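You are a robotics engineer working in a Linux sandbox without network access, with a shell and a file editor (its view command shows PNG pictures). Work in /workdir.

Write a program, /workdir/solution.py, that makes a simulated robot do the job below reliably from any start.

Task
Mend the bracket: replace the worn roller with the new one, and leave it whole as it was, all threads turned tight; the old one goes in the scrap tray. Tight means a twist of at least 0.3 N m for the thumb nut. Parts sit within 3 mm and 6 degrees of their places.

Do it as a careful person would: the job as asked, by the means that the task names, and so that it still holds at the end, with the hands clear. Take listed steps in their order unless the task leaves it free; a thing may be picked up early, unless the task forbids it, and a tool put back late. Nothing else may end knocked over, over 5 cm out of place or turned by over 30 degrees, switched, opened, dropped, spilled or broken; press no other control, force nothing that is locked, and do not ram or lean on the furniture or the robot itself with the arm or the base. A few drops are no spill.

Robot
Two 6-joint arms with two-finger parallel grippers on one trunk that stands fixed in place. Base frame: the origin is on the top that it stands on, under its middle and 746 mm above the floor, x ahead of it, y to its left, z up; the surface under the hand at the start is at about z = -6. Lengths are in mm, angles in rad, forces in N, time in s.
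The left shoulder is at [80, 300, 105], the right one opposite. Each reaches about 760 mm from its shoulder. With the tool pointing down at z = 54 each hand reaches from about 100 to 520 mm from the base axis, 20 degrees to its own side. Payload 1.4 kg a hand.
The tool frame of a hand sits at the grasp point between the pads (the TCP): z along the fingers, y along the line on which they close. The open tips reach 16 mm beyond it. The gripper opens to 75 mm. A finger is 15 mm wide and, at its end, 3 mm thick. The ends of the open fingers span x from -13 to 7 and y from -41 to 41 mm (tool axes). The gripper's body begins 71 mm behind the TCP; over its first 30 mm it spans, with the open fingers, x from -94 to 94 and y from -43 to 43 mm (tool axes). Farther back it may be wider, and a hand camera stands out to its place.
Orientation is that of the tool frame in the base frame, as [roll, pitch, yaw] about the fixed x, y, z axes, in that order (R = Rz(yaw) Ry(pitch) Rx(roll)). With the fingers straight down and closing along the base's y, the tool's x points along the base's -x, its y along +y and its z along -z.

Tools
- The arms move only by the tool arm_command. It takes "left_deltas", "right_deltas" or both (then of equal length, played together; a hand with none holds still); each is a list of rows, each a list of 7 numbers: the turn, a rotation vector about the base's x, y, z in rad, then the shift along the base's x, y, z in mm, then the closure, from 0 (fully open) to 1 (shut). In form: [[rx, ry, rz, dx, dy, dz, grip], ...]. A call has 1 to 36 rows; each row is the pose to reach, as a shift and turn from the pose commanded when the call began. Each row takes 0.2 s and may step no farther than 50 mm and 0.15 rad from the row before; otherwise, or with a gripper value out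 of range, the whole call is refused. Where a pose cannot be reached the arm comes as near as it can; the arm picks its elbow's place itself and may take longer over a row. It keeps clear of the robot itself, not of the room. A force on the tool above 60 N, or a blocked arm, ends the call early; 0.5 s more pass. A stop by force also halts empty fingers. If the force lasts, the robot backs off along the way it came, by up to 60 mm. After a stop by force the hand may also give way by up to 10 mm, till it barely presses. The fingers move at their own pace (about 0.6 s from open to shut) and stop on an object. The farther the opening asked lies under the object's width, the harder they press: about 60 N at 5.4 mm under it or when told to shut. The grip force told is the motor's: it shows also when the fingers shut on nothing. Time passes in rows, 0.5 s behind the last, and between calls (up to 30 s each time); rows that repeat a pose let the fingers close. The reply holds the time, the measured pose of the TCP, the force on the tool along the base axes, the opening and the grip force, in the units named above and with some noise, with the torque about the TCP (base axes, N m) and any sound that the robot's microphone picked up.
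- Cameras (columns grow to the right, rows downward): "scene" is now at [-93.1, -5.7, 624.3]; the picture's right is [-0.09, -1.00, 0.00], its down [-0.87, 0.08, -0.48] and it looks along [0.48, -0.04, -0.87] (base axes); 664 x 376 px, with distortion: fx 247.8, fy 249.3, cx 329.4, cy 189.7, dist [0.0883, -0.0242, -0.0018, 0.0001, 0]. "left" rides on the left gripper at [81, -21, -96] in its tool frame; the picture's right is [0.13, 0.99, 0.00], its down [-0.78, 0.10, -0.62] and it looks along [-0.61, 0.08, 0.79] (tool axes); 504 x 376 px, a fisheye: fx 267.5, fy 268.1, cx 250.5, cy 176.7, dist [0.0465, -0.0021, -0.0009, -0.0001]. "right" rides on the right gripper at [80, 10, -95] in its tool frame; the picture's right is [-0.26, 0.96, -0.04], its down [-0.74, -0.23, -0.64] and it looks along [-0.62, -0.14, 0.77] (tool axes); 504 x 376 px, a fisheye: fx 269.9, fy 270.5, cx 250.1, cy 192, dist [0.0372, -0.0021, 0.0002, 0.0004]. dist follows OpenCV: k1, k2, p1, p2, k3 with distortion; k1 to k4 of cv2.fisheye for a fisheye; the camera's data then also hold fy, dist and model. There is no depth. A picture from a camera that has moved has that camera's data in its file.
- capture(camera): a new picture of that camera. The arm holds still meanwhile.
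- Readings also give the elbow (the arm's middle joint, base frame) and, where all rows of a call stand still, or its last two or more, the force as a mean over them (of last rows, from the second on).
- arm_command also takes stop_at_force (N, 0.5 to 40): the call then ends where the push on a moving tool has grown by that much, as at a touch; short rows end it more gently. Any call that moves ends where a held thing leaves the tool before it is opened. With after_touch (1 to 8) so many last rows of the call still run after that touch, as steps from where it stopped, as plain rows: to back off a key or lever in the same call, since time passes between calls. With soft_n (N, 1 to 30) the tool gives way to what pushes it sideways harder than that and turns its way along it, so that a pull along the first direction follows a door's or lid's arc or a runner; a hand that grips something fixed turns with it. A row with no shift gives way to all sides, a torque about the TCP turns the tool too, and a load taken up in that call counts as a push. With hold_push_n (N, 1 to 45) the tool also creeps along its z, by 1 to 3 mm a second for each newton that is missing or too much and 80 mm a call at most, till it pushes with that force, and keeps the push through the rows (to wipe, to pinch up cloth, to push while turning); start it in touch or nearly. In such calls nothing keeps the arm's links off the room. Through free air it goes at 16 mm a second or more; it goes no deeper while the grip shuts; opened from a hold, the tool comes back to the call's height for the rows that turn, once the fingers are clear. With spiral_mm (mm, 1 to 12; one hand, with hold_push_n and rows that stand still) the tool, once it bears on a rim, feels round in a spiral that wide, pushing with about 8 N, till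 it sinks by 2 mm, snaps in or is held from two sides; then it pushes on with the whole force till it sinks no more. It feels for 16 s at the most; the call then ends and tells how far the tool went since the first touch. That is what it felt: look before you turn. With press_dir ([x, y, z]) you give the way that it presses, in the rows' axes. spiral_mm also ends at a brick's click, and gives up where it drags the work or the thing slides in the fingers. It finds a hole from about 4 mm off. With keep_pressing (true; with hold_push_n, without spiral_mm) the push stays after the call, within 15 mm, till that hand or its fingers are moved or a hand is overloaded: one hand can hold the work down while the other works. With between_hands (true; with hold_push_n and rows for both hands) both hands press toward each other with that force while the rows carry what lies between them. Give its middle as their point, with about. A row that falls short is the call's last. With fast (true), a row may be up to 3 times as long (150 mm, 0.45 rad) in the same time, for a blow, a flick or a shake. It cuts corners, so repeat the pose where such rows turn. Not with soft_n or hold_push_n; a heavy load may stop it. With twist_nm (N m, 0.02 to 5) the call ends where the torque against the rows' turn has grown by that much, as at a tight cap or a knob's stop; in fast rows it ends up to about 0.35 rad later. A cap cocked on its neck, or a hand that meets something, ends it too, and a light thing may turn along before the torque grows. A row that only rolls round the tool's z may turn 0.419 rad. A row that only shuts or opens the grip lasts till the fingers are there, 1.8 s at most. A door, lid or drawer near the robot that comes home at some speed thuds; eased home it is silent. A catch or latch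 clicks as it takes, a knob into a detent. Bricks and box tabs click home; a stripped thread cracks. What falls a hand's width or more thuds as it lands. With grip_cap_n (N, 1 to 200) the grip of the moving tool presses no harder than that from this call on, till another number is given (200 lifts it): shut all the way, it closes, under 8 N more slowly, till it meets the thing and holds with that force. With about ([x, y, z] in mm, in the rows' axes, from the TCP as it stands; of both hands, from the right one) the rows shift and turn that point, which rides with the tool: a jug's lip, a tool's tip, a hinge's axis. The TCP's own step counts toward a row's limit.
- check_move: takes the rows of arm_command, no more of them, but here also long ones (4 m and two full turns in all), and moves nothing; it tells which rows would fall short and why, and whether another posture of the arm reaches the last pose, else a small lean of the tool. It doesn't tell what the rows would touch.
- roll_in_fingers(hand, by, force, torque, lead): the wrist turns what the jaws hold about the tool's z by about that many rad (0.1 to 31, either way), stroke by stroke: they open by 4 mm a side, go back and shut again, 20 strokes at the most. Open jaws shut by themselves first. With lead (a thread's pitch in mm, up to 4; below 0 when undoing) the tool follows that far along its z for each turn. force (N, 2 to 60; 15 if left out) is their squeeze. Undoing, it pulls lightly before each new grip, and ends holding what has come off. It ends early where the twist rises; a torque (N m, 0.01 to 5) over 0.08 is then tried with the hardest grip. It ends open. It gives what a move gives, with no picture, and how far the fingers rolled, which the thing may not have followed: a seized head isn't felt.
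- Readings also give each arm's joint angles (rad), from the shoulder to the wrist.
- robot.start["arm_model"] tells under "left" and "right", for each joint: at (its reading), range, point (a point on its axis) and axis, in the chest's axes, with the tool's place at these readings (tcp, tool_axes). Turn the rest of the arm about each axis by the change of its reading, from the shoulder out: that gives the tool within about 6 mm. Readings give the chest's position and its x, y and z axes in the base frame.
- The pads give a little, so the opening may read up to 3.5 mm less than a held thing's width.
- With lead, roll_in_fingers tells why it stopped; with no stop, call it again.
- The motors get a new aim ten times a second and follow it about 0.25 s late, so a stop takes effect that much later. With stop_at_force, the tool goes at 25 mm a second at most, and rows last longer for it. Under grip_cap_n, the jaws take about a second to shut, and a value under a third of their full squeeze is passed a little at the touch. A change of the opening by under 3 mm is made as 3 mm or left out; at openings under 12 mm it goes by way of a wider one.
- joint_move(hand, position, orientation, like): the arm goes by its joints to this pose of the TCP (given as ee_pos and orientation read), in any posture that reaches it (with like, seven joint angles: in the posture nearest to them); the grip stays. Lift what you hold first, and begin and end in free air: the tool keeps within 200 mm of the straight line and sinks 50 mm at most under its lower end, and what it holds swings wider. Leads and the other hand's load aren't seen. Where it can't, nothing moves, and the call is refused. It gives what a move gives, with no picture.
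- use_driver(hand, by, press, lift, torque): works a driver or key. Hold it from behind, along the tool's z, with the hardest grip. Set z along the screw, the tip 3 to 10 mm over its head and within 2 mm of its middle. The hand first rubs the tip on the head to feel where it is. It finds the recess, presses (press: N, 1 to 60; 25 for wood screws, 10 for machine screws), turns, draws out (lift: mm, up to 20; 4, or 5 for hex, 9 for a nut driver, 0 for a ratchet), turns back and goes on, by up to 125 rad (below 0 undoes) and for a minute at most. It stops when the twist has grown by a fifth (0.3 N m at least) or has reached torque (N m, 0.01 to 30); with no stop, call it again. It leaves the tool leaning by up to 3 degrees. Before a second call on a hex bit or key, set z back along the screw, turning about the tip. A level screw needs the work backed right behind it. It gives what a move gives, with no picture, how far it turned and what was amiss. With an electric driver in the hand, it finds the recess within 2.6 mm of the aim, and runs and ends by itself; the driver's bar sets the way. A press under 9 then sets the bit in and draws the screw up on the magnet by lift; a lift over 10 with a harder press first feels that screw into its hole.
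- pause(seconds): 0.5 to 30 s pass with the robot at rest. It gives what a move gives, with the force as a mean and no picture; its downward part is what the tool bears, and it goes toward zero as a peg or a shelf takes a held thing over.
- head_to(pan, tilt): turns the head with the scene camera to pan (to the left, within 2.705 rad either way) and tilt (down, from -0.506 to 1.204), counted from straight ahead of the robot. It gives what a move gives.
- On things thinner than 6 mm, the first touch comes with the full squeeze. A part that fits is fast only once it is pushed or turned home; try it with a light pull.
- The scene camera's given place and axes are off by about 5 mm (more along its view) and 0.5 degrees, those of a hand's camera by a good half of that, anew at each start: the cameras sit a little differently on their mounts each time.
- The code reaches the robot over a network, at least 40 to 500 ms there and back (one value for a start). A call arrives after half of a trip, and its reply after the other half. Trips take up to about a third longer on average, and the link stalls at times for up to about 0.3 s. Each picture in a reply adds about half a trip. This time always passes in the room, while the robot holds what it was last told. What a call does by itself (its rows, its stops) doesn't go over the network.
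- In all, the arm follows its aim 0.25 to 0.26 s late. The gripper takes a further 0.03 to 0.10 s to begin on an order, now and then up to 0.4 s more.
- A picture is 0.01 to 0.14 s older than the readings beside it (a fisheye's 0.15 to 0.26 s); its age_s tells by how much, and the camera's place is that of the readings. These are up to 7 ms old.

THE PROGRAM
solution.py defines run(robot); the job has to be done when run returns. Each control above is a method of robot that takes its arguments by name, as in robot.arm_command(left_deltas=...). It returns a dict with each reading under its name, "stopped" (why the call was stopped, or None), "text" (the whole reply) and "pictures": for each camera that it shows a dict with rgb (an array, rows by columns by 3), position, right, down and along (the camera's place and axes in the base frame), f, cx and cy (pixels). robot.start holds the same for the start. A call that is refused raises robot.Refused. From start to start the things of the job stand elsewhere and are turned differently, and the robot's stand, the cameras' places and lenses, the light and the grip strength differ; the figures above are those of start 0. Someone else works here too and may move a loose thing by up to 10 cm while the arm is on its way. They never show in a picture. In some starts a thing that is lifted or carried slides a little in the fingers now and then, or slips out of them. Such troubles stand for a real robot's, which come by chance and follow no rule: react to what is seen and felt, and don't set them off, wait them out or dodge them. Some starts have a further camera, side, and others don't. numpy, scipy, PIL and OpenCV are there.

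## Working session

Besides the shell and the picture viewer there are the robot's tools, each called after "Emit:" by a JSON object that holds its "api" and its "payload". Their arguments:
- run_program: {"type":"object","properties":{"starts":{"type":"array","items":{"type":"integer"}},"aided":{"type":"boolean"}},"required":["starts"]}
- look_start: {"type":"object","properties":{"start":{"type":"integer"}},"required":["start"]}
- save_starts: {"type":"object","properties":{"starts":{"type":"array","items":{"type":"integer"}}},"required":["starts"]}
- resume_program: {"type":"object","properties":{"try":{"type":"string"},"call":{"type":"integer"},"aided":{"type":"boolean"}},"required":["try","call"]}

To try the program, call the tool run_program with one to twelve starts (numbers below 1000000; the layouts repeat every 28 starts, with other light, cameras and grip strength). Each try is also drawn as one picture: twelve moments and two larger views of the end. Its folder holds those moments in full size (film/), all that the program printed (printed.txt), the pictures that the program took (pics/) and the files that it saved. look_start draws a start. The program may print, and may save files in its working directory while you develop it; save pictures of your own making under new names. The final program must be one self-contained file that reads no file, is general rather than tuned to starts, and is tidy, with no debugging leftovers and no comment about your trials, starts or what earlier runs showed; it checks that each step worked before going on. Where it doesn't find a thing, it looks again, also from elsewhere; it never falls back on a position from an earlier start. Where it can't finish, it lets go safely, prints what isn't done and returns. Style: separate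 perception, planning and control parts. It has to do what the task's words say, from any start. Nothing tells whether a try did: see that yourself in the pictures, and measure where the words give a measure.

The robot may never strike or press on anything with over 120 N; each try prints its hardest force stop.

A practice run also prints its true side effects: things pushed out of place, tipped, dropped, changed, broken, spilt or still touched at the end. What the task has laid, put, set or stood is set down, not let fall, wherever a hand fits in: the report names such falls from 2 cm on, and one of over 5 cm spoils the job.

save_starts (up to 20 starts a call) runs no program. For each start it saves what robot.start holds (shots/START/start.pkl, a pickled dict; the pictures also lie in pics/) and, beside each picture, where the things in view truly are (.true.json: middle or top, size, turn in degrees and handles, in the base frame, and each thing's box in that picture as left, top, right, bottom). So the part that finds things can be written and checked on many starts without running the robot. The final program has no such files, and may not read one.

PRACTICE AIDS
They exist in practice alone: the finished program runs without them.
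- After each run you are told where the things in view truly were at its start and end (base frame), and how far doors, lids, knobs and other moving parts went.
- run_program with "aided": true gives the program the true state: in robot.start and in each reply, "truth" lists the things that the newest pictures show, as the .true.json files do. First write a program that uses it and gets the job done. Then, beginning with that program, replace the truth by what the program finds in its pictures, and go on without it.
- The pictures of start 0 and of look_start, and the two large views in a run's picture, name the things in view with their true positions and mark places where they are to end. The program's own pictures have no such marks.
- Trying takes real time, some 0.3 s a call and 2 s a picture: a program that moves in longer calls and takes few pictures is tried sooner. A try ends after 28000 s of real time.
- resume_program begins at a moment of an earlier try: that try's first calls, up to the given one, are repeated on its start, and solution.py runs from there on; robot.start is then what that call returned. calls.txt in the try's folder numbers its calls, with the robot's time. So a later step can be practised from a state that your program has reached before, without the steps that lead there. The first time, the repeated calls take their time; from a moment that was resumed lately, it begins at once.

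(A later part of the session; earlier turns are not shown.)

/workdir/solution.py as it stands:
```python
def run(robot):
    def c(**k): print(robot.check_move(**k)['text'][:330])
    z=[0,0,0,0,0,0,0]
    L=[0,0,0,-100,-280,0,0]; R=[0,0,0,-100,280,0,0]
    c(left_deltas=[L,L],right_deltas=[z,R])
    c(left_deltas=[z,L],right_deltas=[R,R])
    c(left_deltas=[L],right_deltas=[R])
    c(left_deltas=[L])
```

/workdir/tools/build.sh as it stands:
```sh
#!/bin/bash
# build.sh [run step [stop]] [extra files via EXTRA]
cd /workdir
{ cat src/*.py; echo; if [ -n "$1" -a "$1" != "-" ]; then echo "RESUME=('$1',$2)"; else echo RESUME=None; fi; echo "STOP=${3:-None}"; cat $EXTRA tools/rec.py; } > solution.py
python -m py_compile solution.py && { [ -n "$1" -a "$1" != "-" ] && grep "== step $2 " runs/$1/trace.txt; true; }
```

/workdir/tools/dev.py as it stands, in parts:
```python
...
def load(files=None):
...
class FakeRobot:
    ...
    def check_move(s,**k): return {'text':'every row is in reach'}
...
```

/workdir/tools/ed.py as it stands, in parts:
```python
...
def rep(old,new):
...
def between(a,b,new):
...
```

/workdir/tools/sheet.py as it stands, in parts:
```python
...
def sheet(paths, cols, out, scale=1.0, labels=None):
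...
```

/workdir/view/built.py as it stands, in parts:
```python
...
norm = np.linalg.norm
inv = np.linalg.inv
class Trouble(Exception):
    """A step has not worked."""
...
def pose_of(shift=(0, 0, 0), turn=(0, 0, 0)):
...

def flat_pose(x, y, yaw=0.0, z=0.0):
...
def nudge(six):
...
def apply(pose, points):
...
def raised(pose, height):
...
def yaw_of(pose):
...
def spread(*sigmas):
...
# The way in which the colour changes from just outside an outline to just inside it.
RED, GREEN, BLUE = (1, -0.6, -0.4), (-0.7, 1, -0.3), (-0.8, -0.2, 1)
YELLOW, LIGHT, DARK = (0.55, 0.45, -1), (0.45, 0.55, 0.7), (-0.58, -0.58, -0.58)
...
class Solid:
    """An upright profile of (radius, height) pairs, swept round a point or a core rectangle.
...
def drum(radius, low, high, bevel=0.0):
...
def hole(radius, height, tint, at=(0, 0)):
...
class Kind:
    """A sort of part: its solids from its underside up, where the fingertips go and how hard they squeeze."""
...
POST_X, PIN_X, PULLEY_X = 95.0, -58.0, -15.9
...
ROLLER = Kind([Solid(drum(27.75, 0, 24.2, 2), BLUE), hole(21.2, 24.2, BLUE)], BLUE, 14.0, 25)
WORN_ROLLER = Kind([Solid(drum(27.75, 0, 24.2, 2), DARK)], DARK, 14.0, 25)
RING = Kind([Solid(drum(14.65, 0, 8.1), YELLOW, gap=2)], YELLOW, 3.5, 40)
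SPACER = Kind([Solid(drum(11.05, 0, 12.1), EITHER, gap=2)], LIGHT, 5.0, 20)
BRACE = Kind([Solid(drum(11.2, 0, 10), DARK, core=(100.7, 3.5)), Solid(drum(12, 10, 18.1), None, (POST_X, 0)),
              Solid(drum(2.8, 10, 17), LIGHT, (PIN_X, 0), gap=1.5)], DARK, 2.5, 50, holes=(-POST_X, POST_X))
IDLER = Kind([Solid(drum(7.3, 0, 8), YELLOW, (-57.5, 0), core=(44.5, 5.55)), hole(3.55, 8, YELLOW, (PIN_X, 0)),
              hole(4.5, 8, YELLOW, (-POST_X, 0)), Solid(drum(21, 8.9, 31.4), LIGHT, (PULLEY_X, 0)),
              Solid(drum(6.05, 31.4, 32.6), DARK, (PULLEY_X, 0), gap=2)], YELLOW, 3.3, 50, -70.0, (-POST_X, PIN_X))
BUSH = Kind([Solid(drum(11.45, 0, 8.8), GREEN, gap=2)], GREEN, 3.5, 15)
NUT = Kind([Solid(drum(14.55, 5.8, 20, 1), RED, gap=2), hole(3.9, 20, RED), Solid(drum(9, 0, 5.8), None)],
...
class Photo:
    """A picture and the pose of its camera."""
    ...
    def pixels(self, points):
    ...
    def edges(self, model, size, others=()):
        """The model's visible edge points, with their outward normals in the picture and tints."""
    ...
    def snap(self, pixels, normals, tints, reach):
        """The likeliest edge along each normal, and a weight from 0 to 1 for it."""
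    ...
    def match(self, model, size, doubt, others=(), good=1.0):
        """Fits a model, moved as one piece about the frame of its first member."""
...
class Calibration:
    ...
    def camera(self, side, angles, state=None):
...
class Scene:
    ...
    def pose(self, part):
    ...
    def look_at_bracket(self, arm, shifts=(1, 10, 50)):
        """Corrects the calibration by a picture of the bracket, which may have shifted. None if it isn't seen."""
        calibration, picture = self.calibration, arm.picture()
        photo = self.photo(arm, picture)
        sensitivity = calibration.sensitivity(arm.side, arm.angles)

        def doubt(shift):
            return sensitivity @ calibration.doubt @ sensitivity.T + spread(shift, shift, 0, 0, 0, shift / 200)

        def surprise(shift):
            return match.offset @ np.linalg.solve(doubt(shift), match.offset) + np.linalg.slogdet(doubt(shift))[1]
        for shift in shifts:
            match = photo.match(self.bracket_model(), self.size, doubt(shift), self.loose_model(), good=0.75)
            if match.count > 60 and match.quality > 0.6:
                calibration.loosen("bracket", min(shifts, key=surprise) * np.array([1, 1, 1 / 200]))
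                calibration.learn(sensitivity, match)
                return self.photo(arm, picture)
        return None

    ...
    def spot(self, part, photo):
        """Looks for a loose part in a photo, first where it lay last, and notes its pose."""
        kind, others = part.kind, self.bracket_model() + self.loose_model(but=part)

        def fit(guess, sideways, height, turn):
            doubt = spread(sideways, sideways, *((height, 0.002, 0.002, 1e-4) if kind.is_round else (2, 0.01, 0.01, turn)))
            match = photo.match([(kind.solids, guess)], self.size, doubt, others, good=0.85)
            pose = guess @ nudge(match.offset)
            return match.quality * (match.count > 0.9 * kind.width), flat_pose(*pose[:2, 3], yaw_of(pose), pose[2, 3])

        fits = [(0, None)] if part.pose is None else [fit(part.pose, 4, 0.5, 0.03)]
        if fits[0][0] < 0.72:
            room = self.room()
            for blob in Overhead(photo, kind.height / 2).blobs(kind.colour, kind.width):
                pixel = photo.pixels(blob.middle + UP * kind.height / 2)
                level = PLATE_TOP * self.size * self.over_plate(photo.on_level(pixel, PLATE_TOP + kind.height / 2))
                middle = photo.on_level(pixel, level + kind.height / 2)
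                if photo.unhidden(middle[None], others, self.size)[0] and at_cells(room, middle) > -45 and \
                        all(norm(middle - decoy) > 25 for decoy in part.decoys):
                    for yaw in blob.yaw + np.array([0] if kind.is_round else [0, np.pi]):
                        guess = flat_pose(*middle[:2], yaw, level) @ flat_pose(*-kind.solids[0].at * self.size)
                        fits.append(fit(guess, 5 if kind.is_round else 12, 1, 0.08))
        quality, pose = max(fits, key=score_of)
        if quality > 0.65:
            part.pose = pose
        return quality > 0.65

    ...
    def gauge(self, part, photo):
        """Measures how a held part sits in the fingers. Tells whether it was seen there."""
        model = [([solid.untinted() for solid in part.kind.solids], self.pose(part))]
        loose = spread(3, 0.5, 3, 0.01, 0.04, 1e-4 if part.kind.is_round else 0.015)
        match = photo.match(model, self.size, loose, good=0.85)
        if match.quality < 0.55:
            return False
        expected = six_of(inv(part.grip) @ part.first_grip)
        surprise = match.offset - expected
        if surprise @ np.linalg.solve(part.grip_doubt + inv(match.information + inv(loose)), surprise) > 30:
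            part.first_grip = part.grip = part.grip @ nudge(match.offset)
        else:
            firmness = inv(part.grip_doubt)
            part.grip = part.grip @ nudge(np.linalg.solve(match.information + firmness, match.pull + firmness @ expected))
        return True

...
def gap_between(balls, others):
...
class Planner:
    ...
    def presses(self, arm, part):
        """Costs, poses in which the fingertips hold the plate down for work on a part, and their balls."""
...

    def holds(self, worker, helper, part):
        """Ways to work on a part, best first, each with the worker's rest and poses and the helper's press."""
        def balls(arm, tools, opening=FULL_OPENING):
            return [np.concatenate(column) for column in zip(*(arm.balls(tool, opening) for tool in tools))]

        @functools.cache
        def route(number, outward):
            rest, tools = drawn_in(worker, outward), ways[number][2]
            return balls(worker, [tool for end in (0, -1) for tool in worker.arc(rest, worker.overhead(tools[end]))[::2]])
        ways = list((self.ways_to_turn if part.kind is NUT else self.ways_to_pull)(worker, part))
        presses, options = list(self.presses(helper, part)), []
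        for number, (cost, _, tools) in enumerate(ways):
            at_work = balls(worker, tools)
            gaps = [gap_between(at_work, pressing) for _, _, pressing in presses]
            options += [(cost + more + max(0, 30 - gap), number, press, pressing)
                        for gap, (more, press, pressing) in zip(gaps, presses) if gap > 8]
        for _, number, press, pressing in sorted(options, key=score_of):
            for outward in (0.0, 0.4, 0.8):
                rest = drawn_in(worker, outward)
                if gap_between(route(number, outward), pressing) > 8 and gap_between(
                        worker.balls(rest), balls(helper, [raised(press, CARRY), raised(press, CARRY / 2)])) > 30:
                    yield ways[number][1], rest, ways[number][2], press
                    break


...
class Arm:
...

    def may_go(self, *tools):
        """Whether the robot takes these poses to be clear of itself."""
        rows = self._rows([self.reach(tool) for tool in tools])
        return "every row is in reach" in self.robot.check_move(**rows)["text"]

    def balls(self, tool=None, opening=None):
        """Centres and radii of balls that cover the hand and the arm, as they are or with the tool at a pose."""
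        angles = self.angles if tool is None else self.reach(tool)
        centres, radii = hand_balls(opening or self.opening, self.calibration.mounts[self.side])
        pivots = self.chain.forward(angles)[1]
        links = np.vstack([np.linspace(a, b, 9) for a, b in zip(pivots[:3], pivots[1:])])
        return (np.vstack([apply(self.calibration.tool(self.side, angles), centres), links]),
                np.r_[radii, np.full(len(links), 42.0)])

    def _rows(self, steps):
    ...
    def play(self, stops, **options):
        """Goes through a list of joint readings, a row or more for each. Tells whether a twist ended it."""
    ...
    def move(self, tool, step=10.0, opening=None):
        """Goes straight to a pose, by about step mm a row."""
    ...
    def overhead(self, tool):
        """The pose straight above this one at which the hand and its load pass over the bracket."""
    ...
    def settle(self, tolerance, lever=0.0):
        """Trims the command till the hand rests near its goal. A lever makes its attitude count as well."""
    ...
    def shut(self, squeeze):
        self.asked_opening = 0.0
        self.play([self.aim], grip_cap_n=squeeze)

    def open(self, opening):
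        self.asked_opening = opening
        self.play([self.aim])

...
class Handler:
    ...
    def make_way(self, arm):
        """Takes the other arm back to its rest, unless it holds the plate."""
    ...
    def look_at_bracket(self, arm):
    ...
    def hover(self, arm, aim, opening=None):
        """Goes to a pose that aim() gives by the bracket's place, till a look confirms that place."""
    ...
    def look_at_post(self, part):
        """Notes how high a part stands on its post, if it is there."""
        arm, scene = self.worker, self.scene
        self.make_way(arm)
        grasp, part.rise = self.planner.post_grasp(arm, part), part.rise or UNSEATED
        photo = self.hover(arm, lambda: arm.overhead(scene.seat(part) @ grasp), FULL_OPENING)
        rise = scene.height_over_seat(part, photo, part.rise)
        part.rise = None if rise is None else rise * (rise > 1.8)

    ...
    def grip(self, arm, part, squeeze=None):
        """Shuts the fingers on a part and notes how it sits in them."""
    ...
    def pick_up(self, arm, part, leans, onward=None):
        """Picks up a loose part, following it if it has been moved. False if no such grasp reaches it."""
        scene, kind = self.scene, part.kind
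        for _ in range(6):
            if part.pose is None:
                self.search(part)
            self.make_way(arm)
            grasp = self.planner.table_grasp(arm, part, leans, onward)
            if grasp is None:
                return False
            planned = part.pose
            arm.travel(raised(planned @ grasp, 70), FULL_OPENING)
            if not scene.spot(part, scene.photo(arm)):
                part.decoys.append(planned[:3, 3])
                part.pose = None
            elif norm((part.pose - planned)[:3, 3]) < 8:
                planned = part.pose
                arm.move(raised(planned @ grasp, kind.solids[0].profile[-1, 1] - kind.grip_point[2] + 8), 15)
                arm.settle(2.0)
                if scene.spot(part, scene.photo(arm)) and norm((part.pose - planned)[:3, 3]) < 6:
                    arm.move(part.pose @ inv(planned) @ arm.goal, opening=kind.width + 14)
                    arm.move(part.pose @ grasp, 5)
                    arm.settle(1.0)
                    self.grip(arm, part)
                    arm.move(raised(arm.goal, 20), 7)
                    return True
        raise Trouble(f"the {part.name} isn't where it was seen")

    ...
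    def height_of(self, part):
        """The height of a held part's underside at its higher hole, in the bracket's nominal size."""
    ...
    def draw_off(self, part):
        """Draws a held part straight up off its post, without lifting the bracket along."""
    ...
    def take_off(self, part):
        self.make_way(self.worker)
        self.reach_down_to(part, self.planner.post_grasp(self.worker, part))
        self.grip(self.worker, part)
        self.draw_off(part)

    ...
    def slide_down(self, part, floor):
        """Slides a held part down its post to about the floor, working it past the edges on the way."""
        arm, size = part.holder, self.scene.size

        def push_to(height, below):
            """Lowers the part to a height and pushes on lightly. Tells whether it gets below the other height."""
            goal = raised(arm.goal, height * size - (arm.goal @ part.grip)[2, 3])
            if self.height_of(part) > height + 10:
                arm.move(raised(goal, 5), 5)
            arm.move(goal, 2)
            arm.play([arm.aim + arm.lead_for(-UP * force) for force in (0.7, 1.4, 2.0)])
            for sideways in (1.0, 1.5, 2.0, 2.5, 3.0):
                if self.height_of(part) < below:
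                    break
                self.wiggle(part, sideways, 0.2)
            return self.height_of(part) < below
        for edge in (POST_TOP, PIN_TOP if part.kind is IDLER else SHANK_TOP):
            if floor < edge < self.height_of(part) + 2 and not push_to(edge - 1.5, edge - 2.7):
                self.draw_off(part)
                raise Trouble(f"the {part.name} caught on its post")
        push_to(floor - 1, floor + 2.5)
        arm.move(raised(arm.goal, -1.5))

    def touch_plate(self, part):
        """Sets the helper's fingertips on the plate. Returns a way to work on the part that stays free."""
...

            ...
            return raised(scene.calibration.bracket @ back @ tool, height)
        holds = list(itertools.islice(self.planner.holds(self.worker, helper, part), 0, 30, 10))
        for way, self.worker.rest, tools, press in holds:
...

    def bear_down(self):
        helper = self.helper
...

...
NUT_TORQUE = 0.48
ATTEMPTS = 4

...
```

View /workdir/view/a.png

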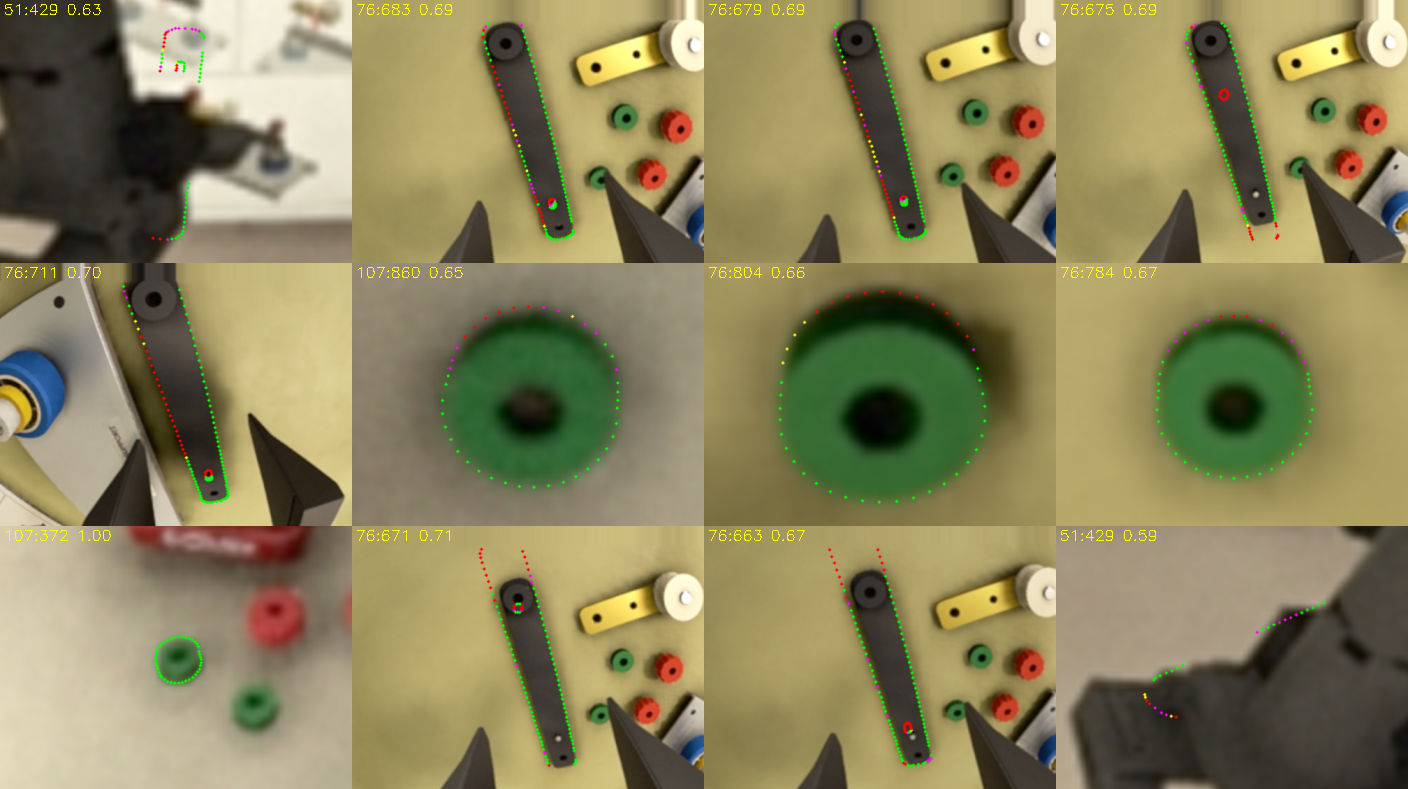

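```bash
cd /workdir && cat > /tmp/v2.py <<'E'
import sys; sys.path.insert(0,'/workdir/tools')
from dev import *
m=load(); S=pickle.load(open('/workdir/view/spots.pkl','rb')); ims=[];lab=[]
B=[s for s in S if s['kind']=='BRACE']
def side(s):
    e=m.apply(m.inv(s['view']['pose']),s['view']['camera'][:3,3]); return -abs(e[1])/e[2]*(np.linalg.norm(e)<330)
B.sort(key=side)
sel=[s for s in B if s['run'].endswith('76') and s['n'] in(711,683)]+B[:2]
for s in sel:
  for x in (-80,80):
    v=s['view']; P=dict(s['pic']); P['rgb']=cv2.imdecode(P['rgb'],1); ph=m.Photo(P,v['camera']); k=m.BRACE
    c=ph.pixels(m.apply(v['pose'],(x,0,5))); z=float(np.linalg.norm(m.apply(v['pose'],(x,0,5))-v['camera'][:3,3])/55)
    I=cv2.resize((255*(ph.rgb/255)**.5).astype(np.uint8)[:,:,::-1],None,fx=z,fy=z,interpolation=cv2.INTER_CUBIC)
    for p in ph.pixels(v['pts']): cv2.circle(I,tuple(((p+.5)*z).astype(int)),1,(0,0,255),-1)
    ims.append(cv2.getRectSubPix(I,(380,400),tuple(map(float,c*z)))); lab.append(s['run'][9:]+':'+str(s['n'])+' z%.1f'%v['pose'][2,3])
sheet(ims,4,'/workdir/view/a.png',0.9,lab)
for s in B: print(s['run'][9:],s['n'],round(s['view']['size'],3),round(s['view']['pose'][2,3],1),end='; ')
E
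python /tmp/v2.py; grep -h -A12 "axle brace" shots/*/pics/*scene*.true.json | tr -d ' \n' | cut -c1-700
```

```text
78 616 0.99 -1.4; 77 315 0.942 2.1; 78 361 0.988 -1.2; 69 569 0.978 0.5; 78 614 0.99 -0.2; 49 703 0.943 0.0; 107 727 0.968 0.1; 42 582 0.926 -1.3; 69 338 0.976 0.5; 42 362 0.926 0.1; 49 317 0.944 -0.0; 107 444 0.967 1.1; 30 564 0.925 2.2; 37 629 0.998 -0.1; 76 659 0.936 23.8; 76 711 0.936 2.8; 48 645 0.935 3.6; 102 591 0.998 -0.3; 107 725 0.968 1.5; 76 675 0.936 24.3; 69 567 0.978 1.7; 49 700 0.943 0.3; 42 579 0.926 0.9; 30 327 0.925 2.4; 76 667 0.936 24.8; 37 402 0.997 -0.5; 76 685 0.936 4.3; 55 610 0.969 1.8; 50 645 0.989 1.3; 48 416 0.934 3.5; 76 416 0.936 4.0; 102 589 0.998 1.6; 76 704 0.936 0.4; 76 683 0.936 3.9; 48 642 0.935 3.9; 76 663 0.936 0.8; 76 708 0.936 2.4; 76 671 0.936 1.2; 30 561 0.925 3.0; 37 627 0.998 -0.0; 55 377 0.969 3.3; 55 608 0.969 2.8; 102 345 0.998 1.5; 50 352 0.988 0.9; 76 679 0.936 4.0; 50 643 0.989 1.7; 37 638 0.998 -0.1; 51 429 0.97 0.2; {"time_s":0.0,"things":[{"name":"bracketplate","centre":[299.0,-125.0,46.0],"size":[285.0,114.0,104.0],"yaw":-73.0,"tilt":0,"foot_top_z":[-6.0,97.0],"box":[306,143,413,205]},{"name":"newroller","centre":[335.0,-348.0,5.0],"size":[53.0,53.0,23.0],"yaw":165.0,"tilt":0,"foot_top_z":[-6.0,16.0],"box":[421,146,442,165]},{"name":"roller","centre":[325.0,-212.0,28.0],"size":[53.0,53.0,23.0],"yaw":-73.0,"tilt":0,"foot_top_z":[16.0,39.0],"box":[379,152,398,167]},{"name":"axlebrace","centre":[299.0,-125.0,68.0],"size":[212.0,28.0,17.0],"yaw":-73.0,"tilt":0,"foot_top_z":[59.0,77.0],"box":[324,144,398,177]},{"name":"idlerarm","centre":[285.0,-78.0,85.0],"size":[108.0,40.0,32.0],"yaw":-73.0,"tilt":0,"foo
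```

View /workdir/view/a.png

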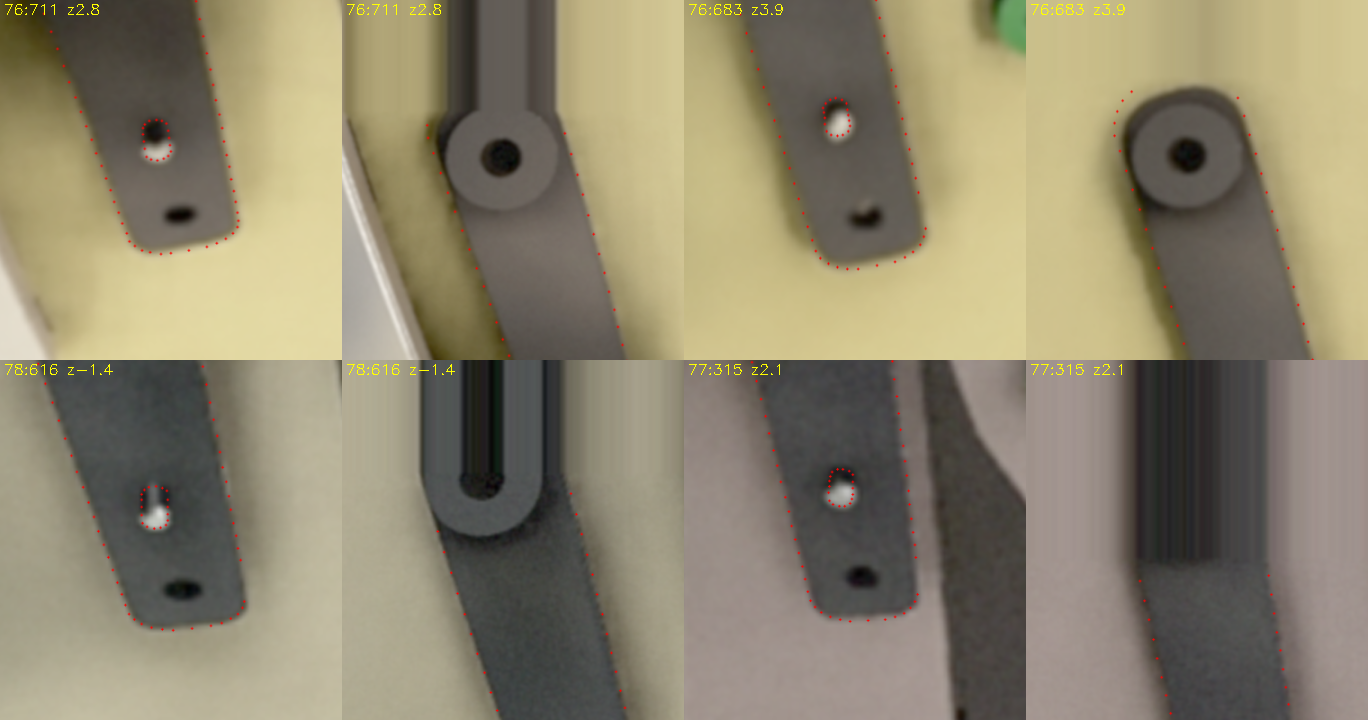

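```bash
cd /workdir && cat > /tmp/e.py <<'E'
import sys; sys.path.insert(0,'/workdir/tools')
from ed import *
rep('''WORN_ROLLER = Kind([Solid(drum(27.75, 0, 24.2, 2), DARK)], DARK, 14.0, 25)''','''WORN_ROLLER = Kind([Solid(drum(27.75, 0, 24.2, 2), DARK), hole(21.2, 24.2, DARK)], DARK, 14.0, 25)''')
between('BRACE = Kind(','IDLER = Kind(','''BRACE = Kind([Solid(drum(11.2, 0, 10), DARK, core=(100.7, 3.5)), Solid(drum(12, 10, 18.1), None, (POST_X, 0)),
              hole(4.3, 10, LIGHT, (-POST_X, 0)), hole(4.3, 18.1, LIGHT, (POST_X, 0)),
              Solid([(2.8, 17)], LIGHT, (PIN_X, 0), gap=1.2)], DARK, 2.5, 50, holes=(-POST_X, POST_X))
''')
rep('BUSH = Kind([Solid(drum(11.45, 0, 8.8), GREEN, gap=2)], GREEN, 3.5, 15)','BUSH = Kind([Solid(drum(11.45, 0, 8.8), DARK_GREEN, gap=2)], GREEN, 3.5, 5)  # rubber: a hard grip squashes its hole')
rep('''RED, GREEN, BLUE = (1, -0.6, -0.4), (-0.7, 1, -0.3), (-0.8, -0.2, 1)''','''RED, GREEN, DARK_GREEN, BLUE = (1, -0.6, -0.4), (-0.7, 1, -0.3), (-0.95, 0.75, -0.35), (-0.8, -0.2, 1)''')
E
python /tmp/e.py; cat > tools/t_shape.py <<'E'
"mean signed miss (mm, + = true edge lies outside the model's) per solid"
import sys; sys.path.insert(0,'/workdir/tools')
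from dev import *
m=load(); S=pickle.load(open('/workdir/view/spots.pkl','rb'))
for name in sys.argv[1:]:
  k=getattr(m,name); out={}; zs=[]
  for s in S:
    if s['kind']!=name: continue
    v=s['view']; P=dict(s['pic']); P['rgb']=cv2.imdecode(P['rgb'],1); ph=m.Photo(P,v['camera']); ph.blocked=np.unpackbits(v['blocked']).reshape(ph.blocked.shape)
    if not ph.lens.fisheye or abs(v['pose'][2,3])>8: continue
    g=v['pose'].copy(); g[2,3]=0
    r=ph.match([(k.solids,g)],v['size'],m.spread(3,3,*((.3,.002,.002,1e-4) if k.is_round else (2,.01,.01,.03))),(),good=.9); pose=g@m.nudge(r.offset); zs.append((r.quality,pose[2,3]))
    for i,sol in enumerate(k.solids):
        pts,nor,t=ph.edges([([sol],pose)],v['size'],[([x for x in k.solids if x is not sol],pose)])
        if len(pts)<5: continue
        u=ph.pixels(pts); f,tr=ph.snap(u,nor,t,3); miss=((f-u)*nor).sum(1)*np.linalg.norm(pts-ph.camera[:3,3],axis=1)/268
        if (tr>.3).sum()>3: out.setdefault(i,[]).append((np.median(miss[tr>.3]),tr.mean()))
  print(name,'q,z',np.percentile(zs,[0,10,50,90,100],axis=0).T)
  for i,o in out.items(): print('  solid',i,len(o),'miss',np.percentile(np.array(o)[:,0],[10,50,90]),'trust',np.percentile(np.array(o)[:,1],[10,50]))
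E
python tools/t_shape.py BRACE BUSH WORN_ROLLER
```

```text
BRACE q,z [[ 0.77  0.83  0.92  0.98  1.  ]
 [-1.34 -1.05  0.59  2.39  3.68]]
  solid 0 43 miss [0.   0.05 0.12] trust [0.81 0.9 ]
  solid 2 40 miss [0.04 0.23 0.41] trust [0.72 1.  ]
  solid 4 43 miss [-0.12  0.04  0.18] trust [1. 1.]
  solid 3 25 miss [0.04 0.11 0.18] trust [1. 1.]
BUSH q,z [[ 0.57  0.95  1.    1.    1.  ]
 [-0.63 -0.38 -0.13  0.11  0.42]]
  solid 0 90 miss [-0.29 -0.04  0.05] trust [0.98 1.  ]
WORN_ROLLER q,z [[ 0.94  0.96  0.99  1.    1.  ]
 [-0.84 -0.51  0.34  1.32  1.67]]
  solid 0 37 miss [-0.01  0.15  0.36] trust [0.96 1.  ]
  solid 1 37 miss [-0.15 -0.08  0.09] trust [1. 1.]
```

```bash
cd /workdir && cat > /tmp/e.py <<'E'
import sys; sys.path.insert(0,'/workdir/tools')
from ed import *
rep('hole(4.3, 10, LIGHT, (-POST_X, 0)), hole(4.3, 18.1','hole(4.5, 10, LIGHT, (-POST_X, 0)), hole(4.5, 18.1')
rep('''            return match.quality * (match.count > 0.9 * kind.width), flat_pose(''','''            credible = match.count > 0.9 * kind.width and abs(match.offset[2]) < 8
            return match.quality * credible, flat_pose(''')
rep('''for yaw in blob.yaw + np.array([0] if kind.is_round else [0, np.pi]):''','''for yaw in [0 if part.pose is None else yaw_of(part.pose)] if kind.is_round else [blob.yaw, blob.yaw + np.pi]:''')
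rep('''        if match.quality < 0.55:
            return False
        expected''','''        if match.quality < 0.55 or match.offset[2] > 5 or norm(match.offset[:3]) > 12:
            return False
        expected''')
rep('''kind.grip_point[2] + 8), 15)''','''kind.grip_point[2] + 8), 12, kind.width + 14)''')
rep('''arm.move(part.pose @ inv(planned) @ arm.goal, opening=kind.width + 14)''','''arm.move(part.pose @ inv(planned) @ arm.goal)''')
rep('''        self.grip(self.worker, part)
        self.draw_off(part)''','''        self.grip(self.worker, part, max(15, part.kind.squeeze))
        self.draw_off(part)''')
between('''        for edge in (POST_TOP, PIN_TOP''','''    def touch_plate''','''        edges = [edge for edge in (POST_TOP, PIN_TOP if part.kind is IDLER else SHANK_TOP)
                 if floor < edge < self.height_of(part) + 2]
        if not (all(push_to(edge - 1.5, edge - 2.7) for edge in edges)
                and (push_to(floor - 1, floor + 2.5) or self.height_of(part) < floor + 6)):
            self.draw_off(part)
            raise Trouble(f"the {part.name} caught on its post")
        arm.move(raised(arm.goal, -1.5))

''')
between('''        holds = list(itertools.islice(''','''    def bear_down''','''        way, self.worker.rest, tools, press = self.planner.hold(self.worker, helper, part)
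        self.make_way(helper)
        self.hover(helper, lambda: now(pose_of(-100 * press[:3, 2] * [1, 1, 0]) @ press, CARRY), FULL_OPENING)
        helper.move(now(press, CARRY), 20, PRESS_OPENING)
        helper.move(now(press, 25), 15)
        self.look_at_bracket(helper)
        helper.move(now(press, 8), 6)
        helper.settle(2.0)
        if not self.worker.may_go(*map(now, tools)):
            raise Trouble("the hands would be in each other's way")
        helper.move(now(press, -3), 3)
        return way

''')
rep('''    def holds(self, worker, helper, part):
        """Ways to work on a part, best first, each with the worker's rest and poses and the helper's press."""''','''    def hold(self, worker, helper, part):
        """A way to work on a part, with the worker's rest and poses and the pose in which the helper presses."""''')
between('''                if gap_between(route(number, outward), pressing) > 8''',None,'''                way, tools, above = *ways[number][1:], [raised(press, CARRY), raised(press, CARRY / 2)]
                if gap_between(route(number, outward), pressing) > 8 and \\
                        gap_between(worker.balls(rest), balls(helper, above)) > 30 and \\
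                        worker.may_go_beside(rest, tools, raised(press, 8)):
                    return way, rest, tools, press
        raise Trouble("the plate can't be held down")


''')
between('''    def may_go(self''','''    def balls(self''','''    def _accepts(self, tools, others=()):
        rows = self._rows(map(self.reach, tools)) | (self.other._rows(map(self.other.reach, others)) if others else {})
        return "every row is in reach" in self.robot.check_move(**rows)["text"]

    def may_go(self, *tools):
        """Whether the robot takes these poses to be clear of itself."""
        return self._accepts(tools)

    def may_go_beside(self, rest, tools, other_tool):
        """The same, once the other hand has gone to a pose while this one waits at a rest."""
        other = self.other
        route = [other.goal] + other.arc(other.overhead(other.goal), other.overhead(other_tool))[::4] + [other_tool]
        return self._accepts([rest] * len(route) + tools, route + [other_tool] * len(tools))

''')
rep('rise * (rise > 1.8)','rise * (rise > 2.3)')
rep('ATTEMPTS = 4','ATTEMPTS = 6')
rep('''if match.count > 60 and match.quality > 0.6:''','''if match.count * match.quality > 40 and match.quality > 0.6:''')
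rep('''        self.asked_opening = 0.0
        self.play([self.aim], grip_cap_n=squeeze)''','''        self.asked_opening = 0.0
        for _ in range(1 if squeeze >= 8 else 5):  # the jaws close slowly for a light grip
            before = self.opening
            self.play([self.aim], grip_cap_n=squeeze)
            if self.opening > before - 0.6:
                break''')
E
python /tmp/e.py && tools/build.sh; cat tools/onetry.py; cat shots/3/pics/*scene*.true.json | python -c "
import json,sys
for t in json.load(sys.stdin)['things'][:5]: print(t)"
```

```text
ATTEMPTS=2
def _gu(s,undone): print('Not done',undone[0])
Job.give_up=_gu
{'name': 'bracket plate', 'centre': [349.0, -181.0, 47.0], 'size': [287.0, 115.0, 105.0], 'yaw': -37.0, 'tilt': 0, 'foot_top_z': [-6.0, 99.0], 'box': [327, 142, 397, 224]}
{'name': 'new roller', 'centre': [448.0, -408.0, 6.0], 'size': [54.0, 54.0, 23.0], 'yaw': 22.0, 'tilt': 0, 'foot_top_z': [-6.0, 17.0], 'box': [412, 138, 430, 154]}
{'name': 'roller', 'centre': [421.0, -236.0, 29.0], 'size': [54.0, 54.0, 23.0], 'yaw': -37.0, 'tilt': 0, 'foot_top_z': [17.0, 40.0], 'box': [367, 147, 384, 163]}
{'name': 'nylon spacer', 'centre': [276.0, -126.0, 54.0], 'size': [21.0, 21.0, 11.0], 'yaw': -37.0, 'tilt': 0, 'foot_top_z': [49.0, 60.0]}
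{'name': 'nylon spacer', 'centre': [421.0, -236.0, 54.0], 'size': [21.0, 21.0, 11.0], 'yaw': -37.0, 'tilt': 0, 'foot_top_z': [49.0, 60.0]}
```

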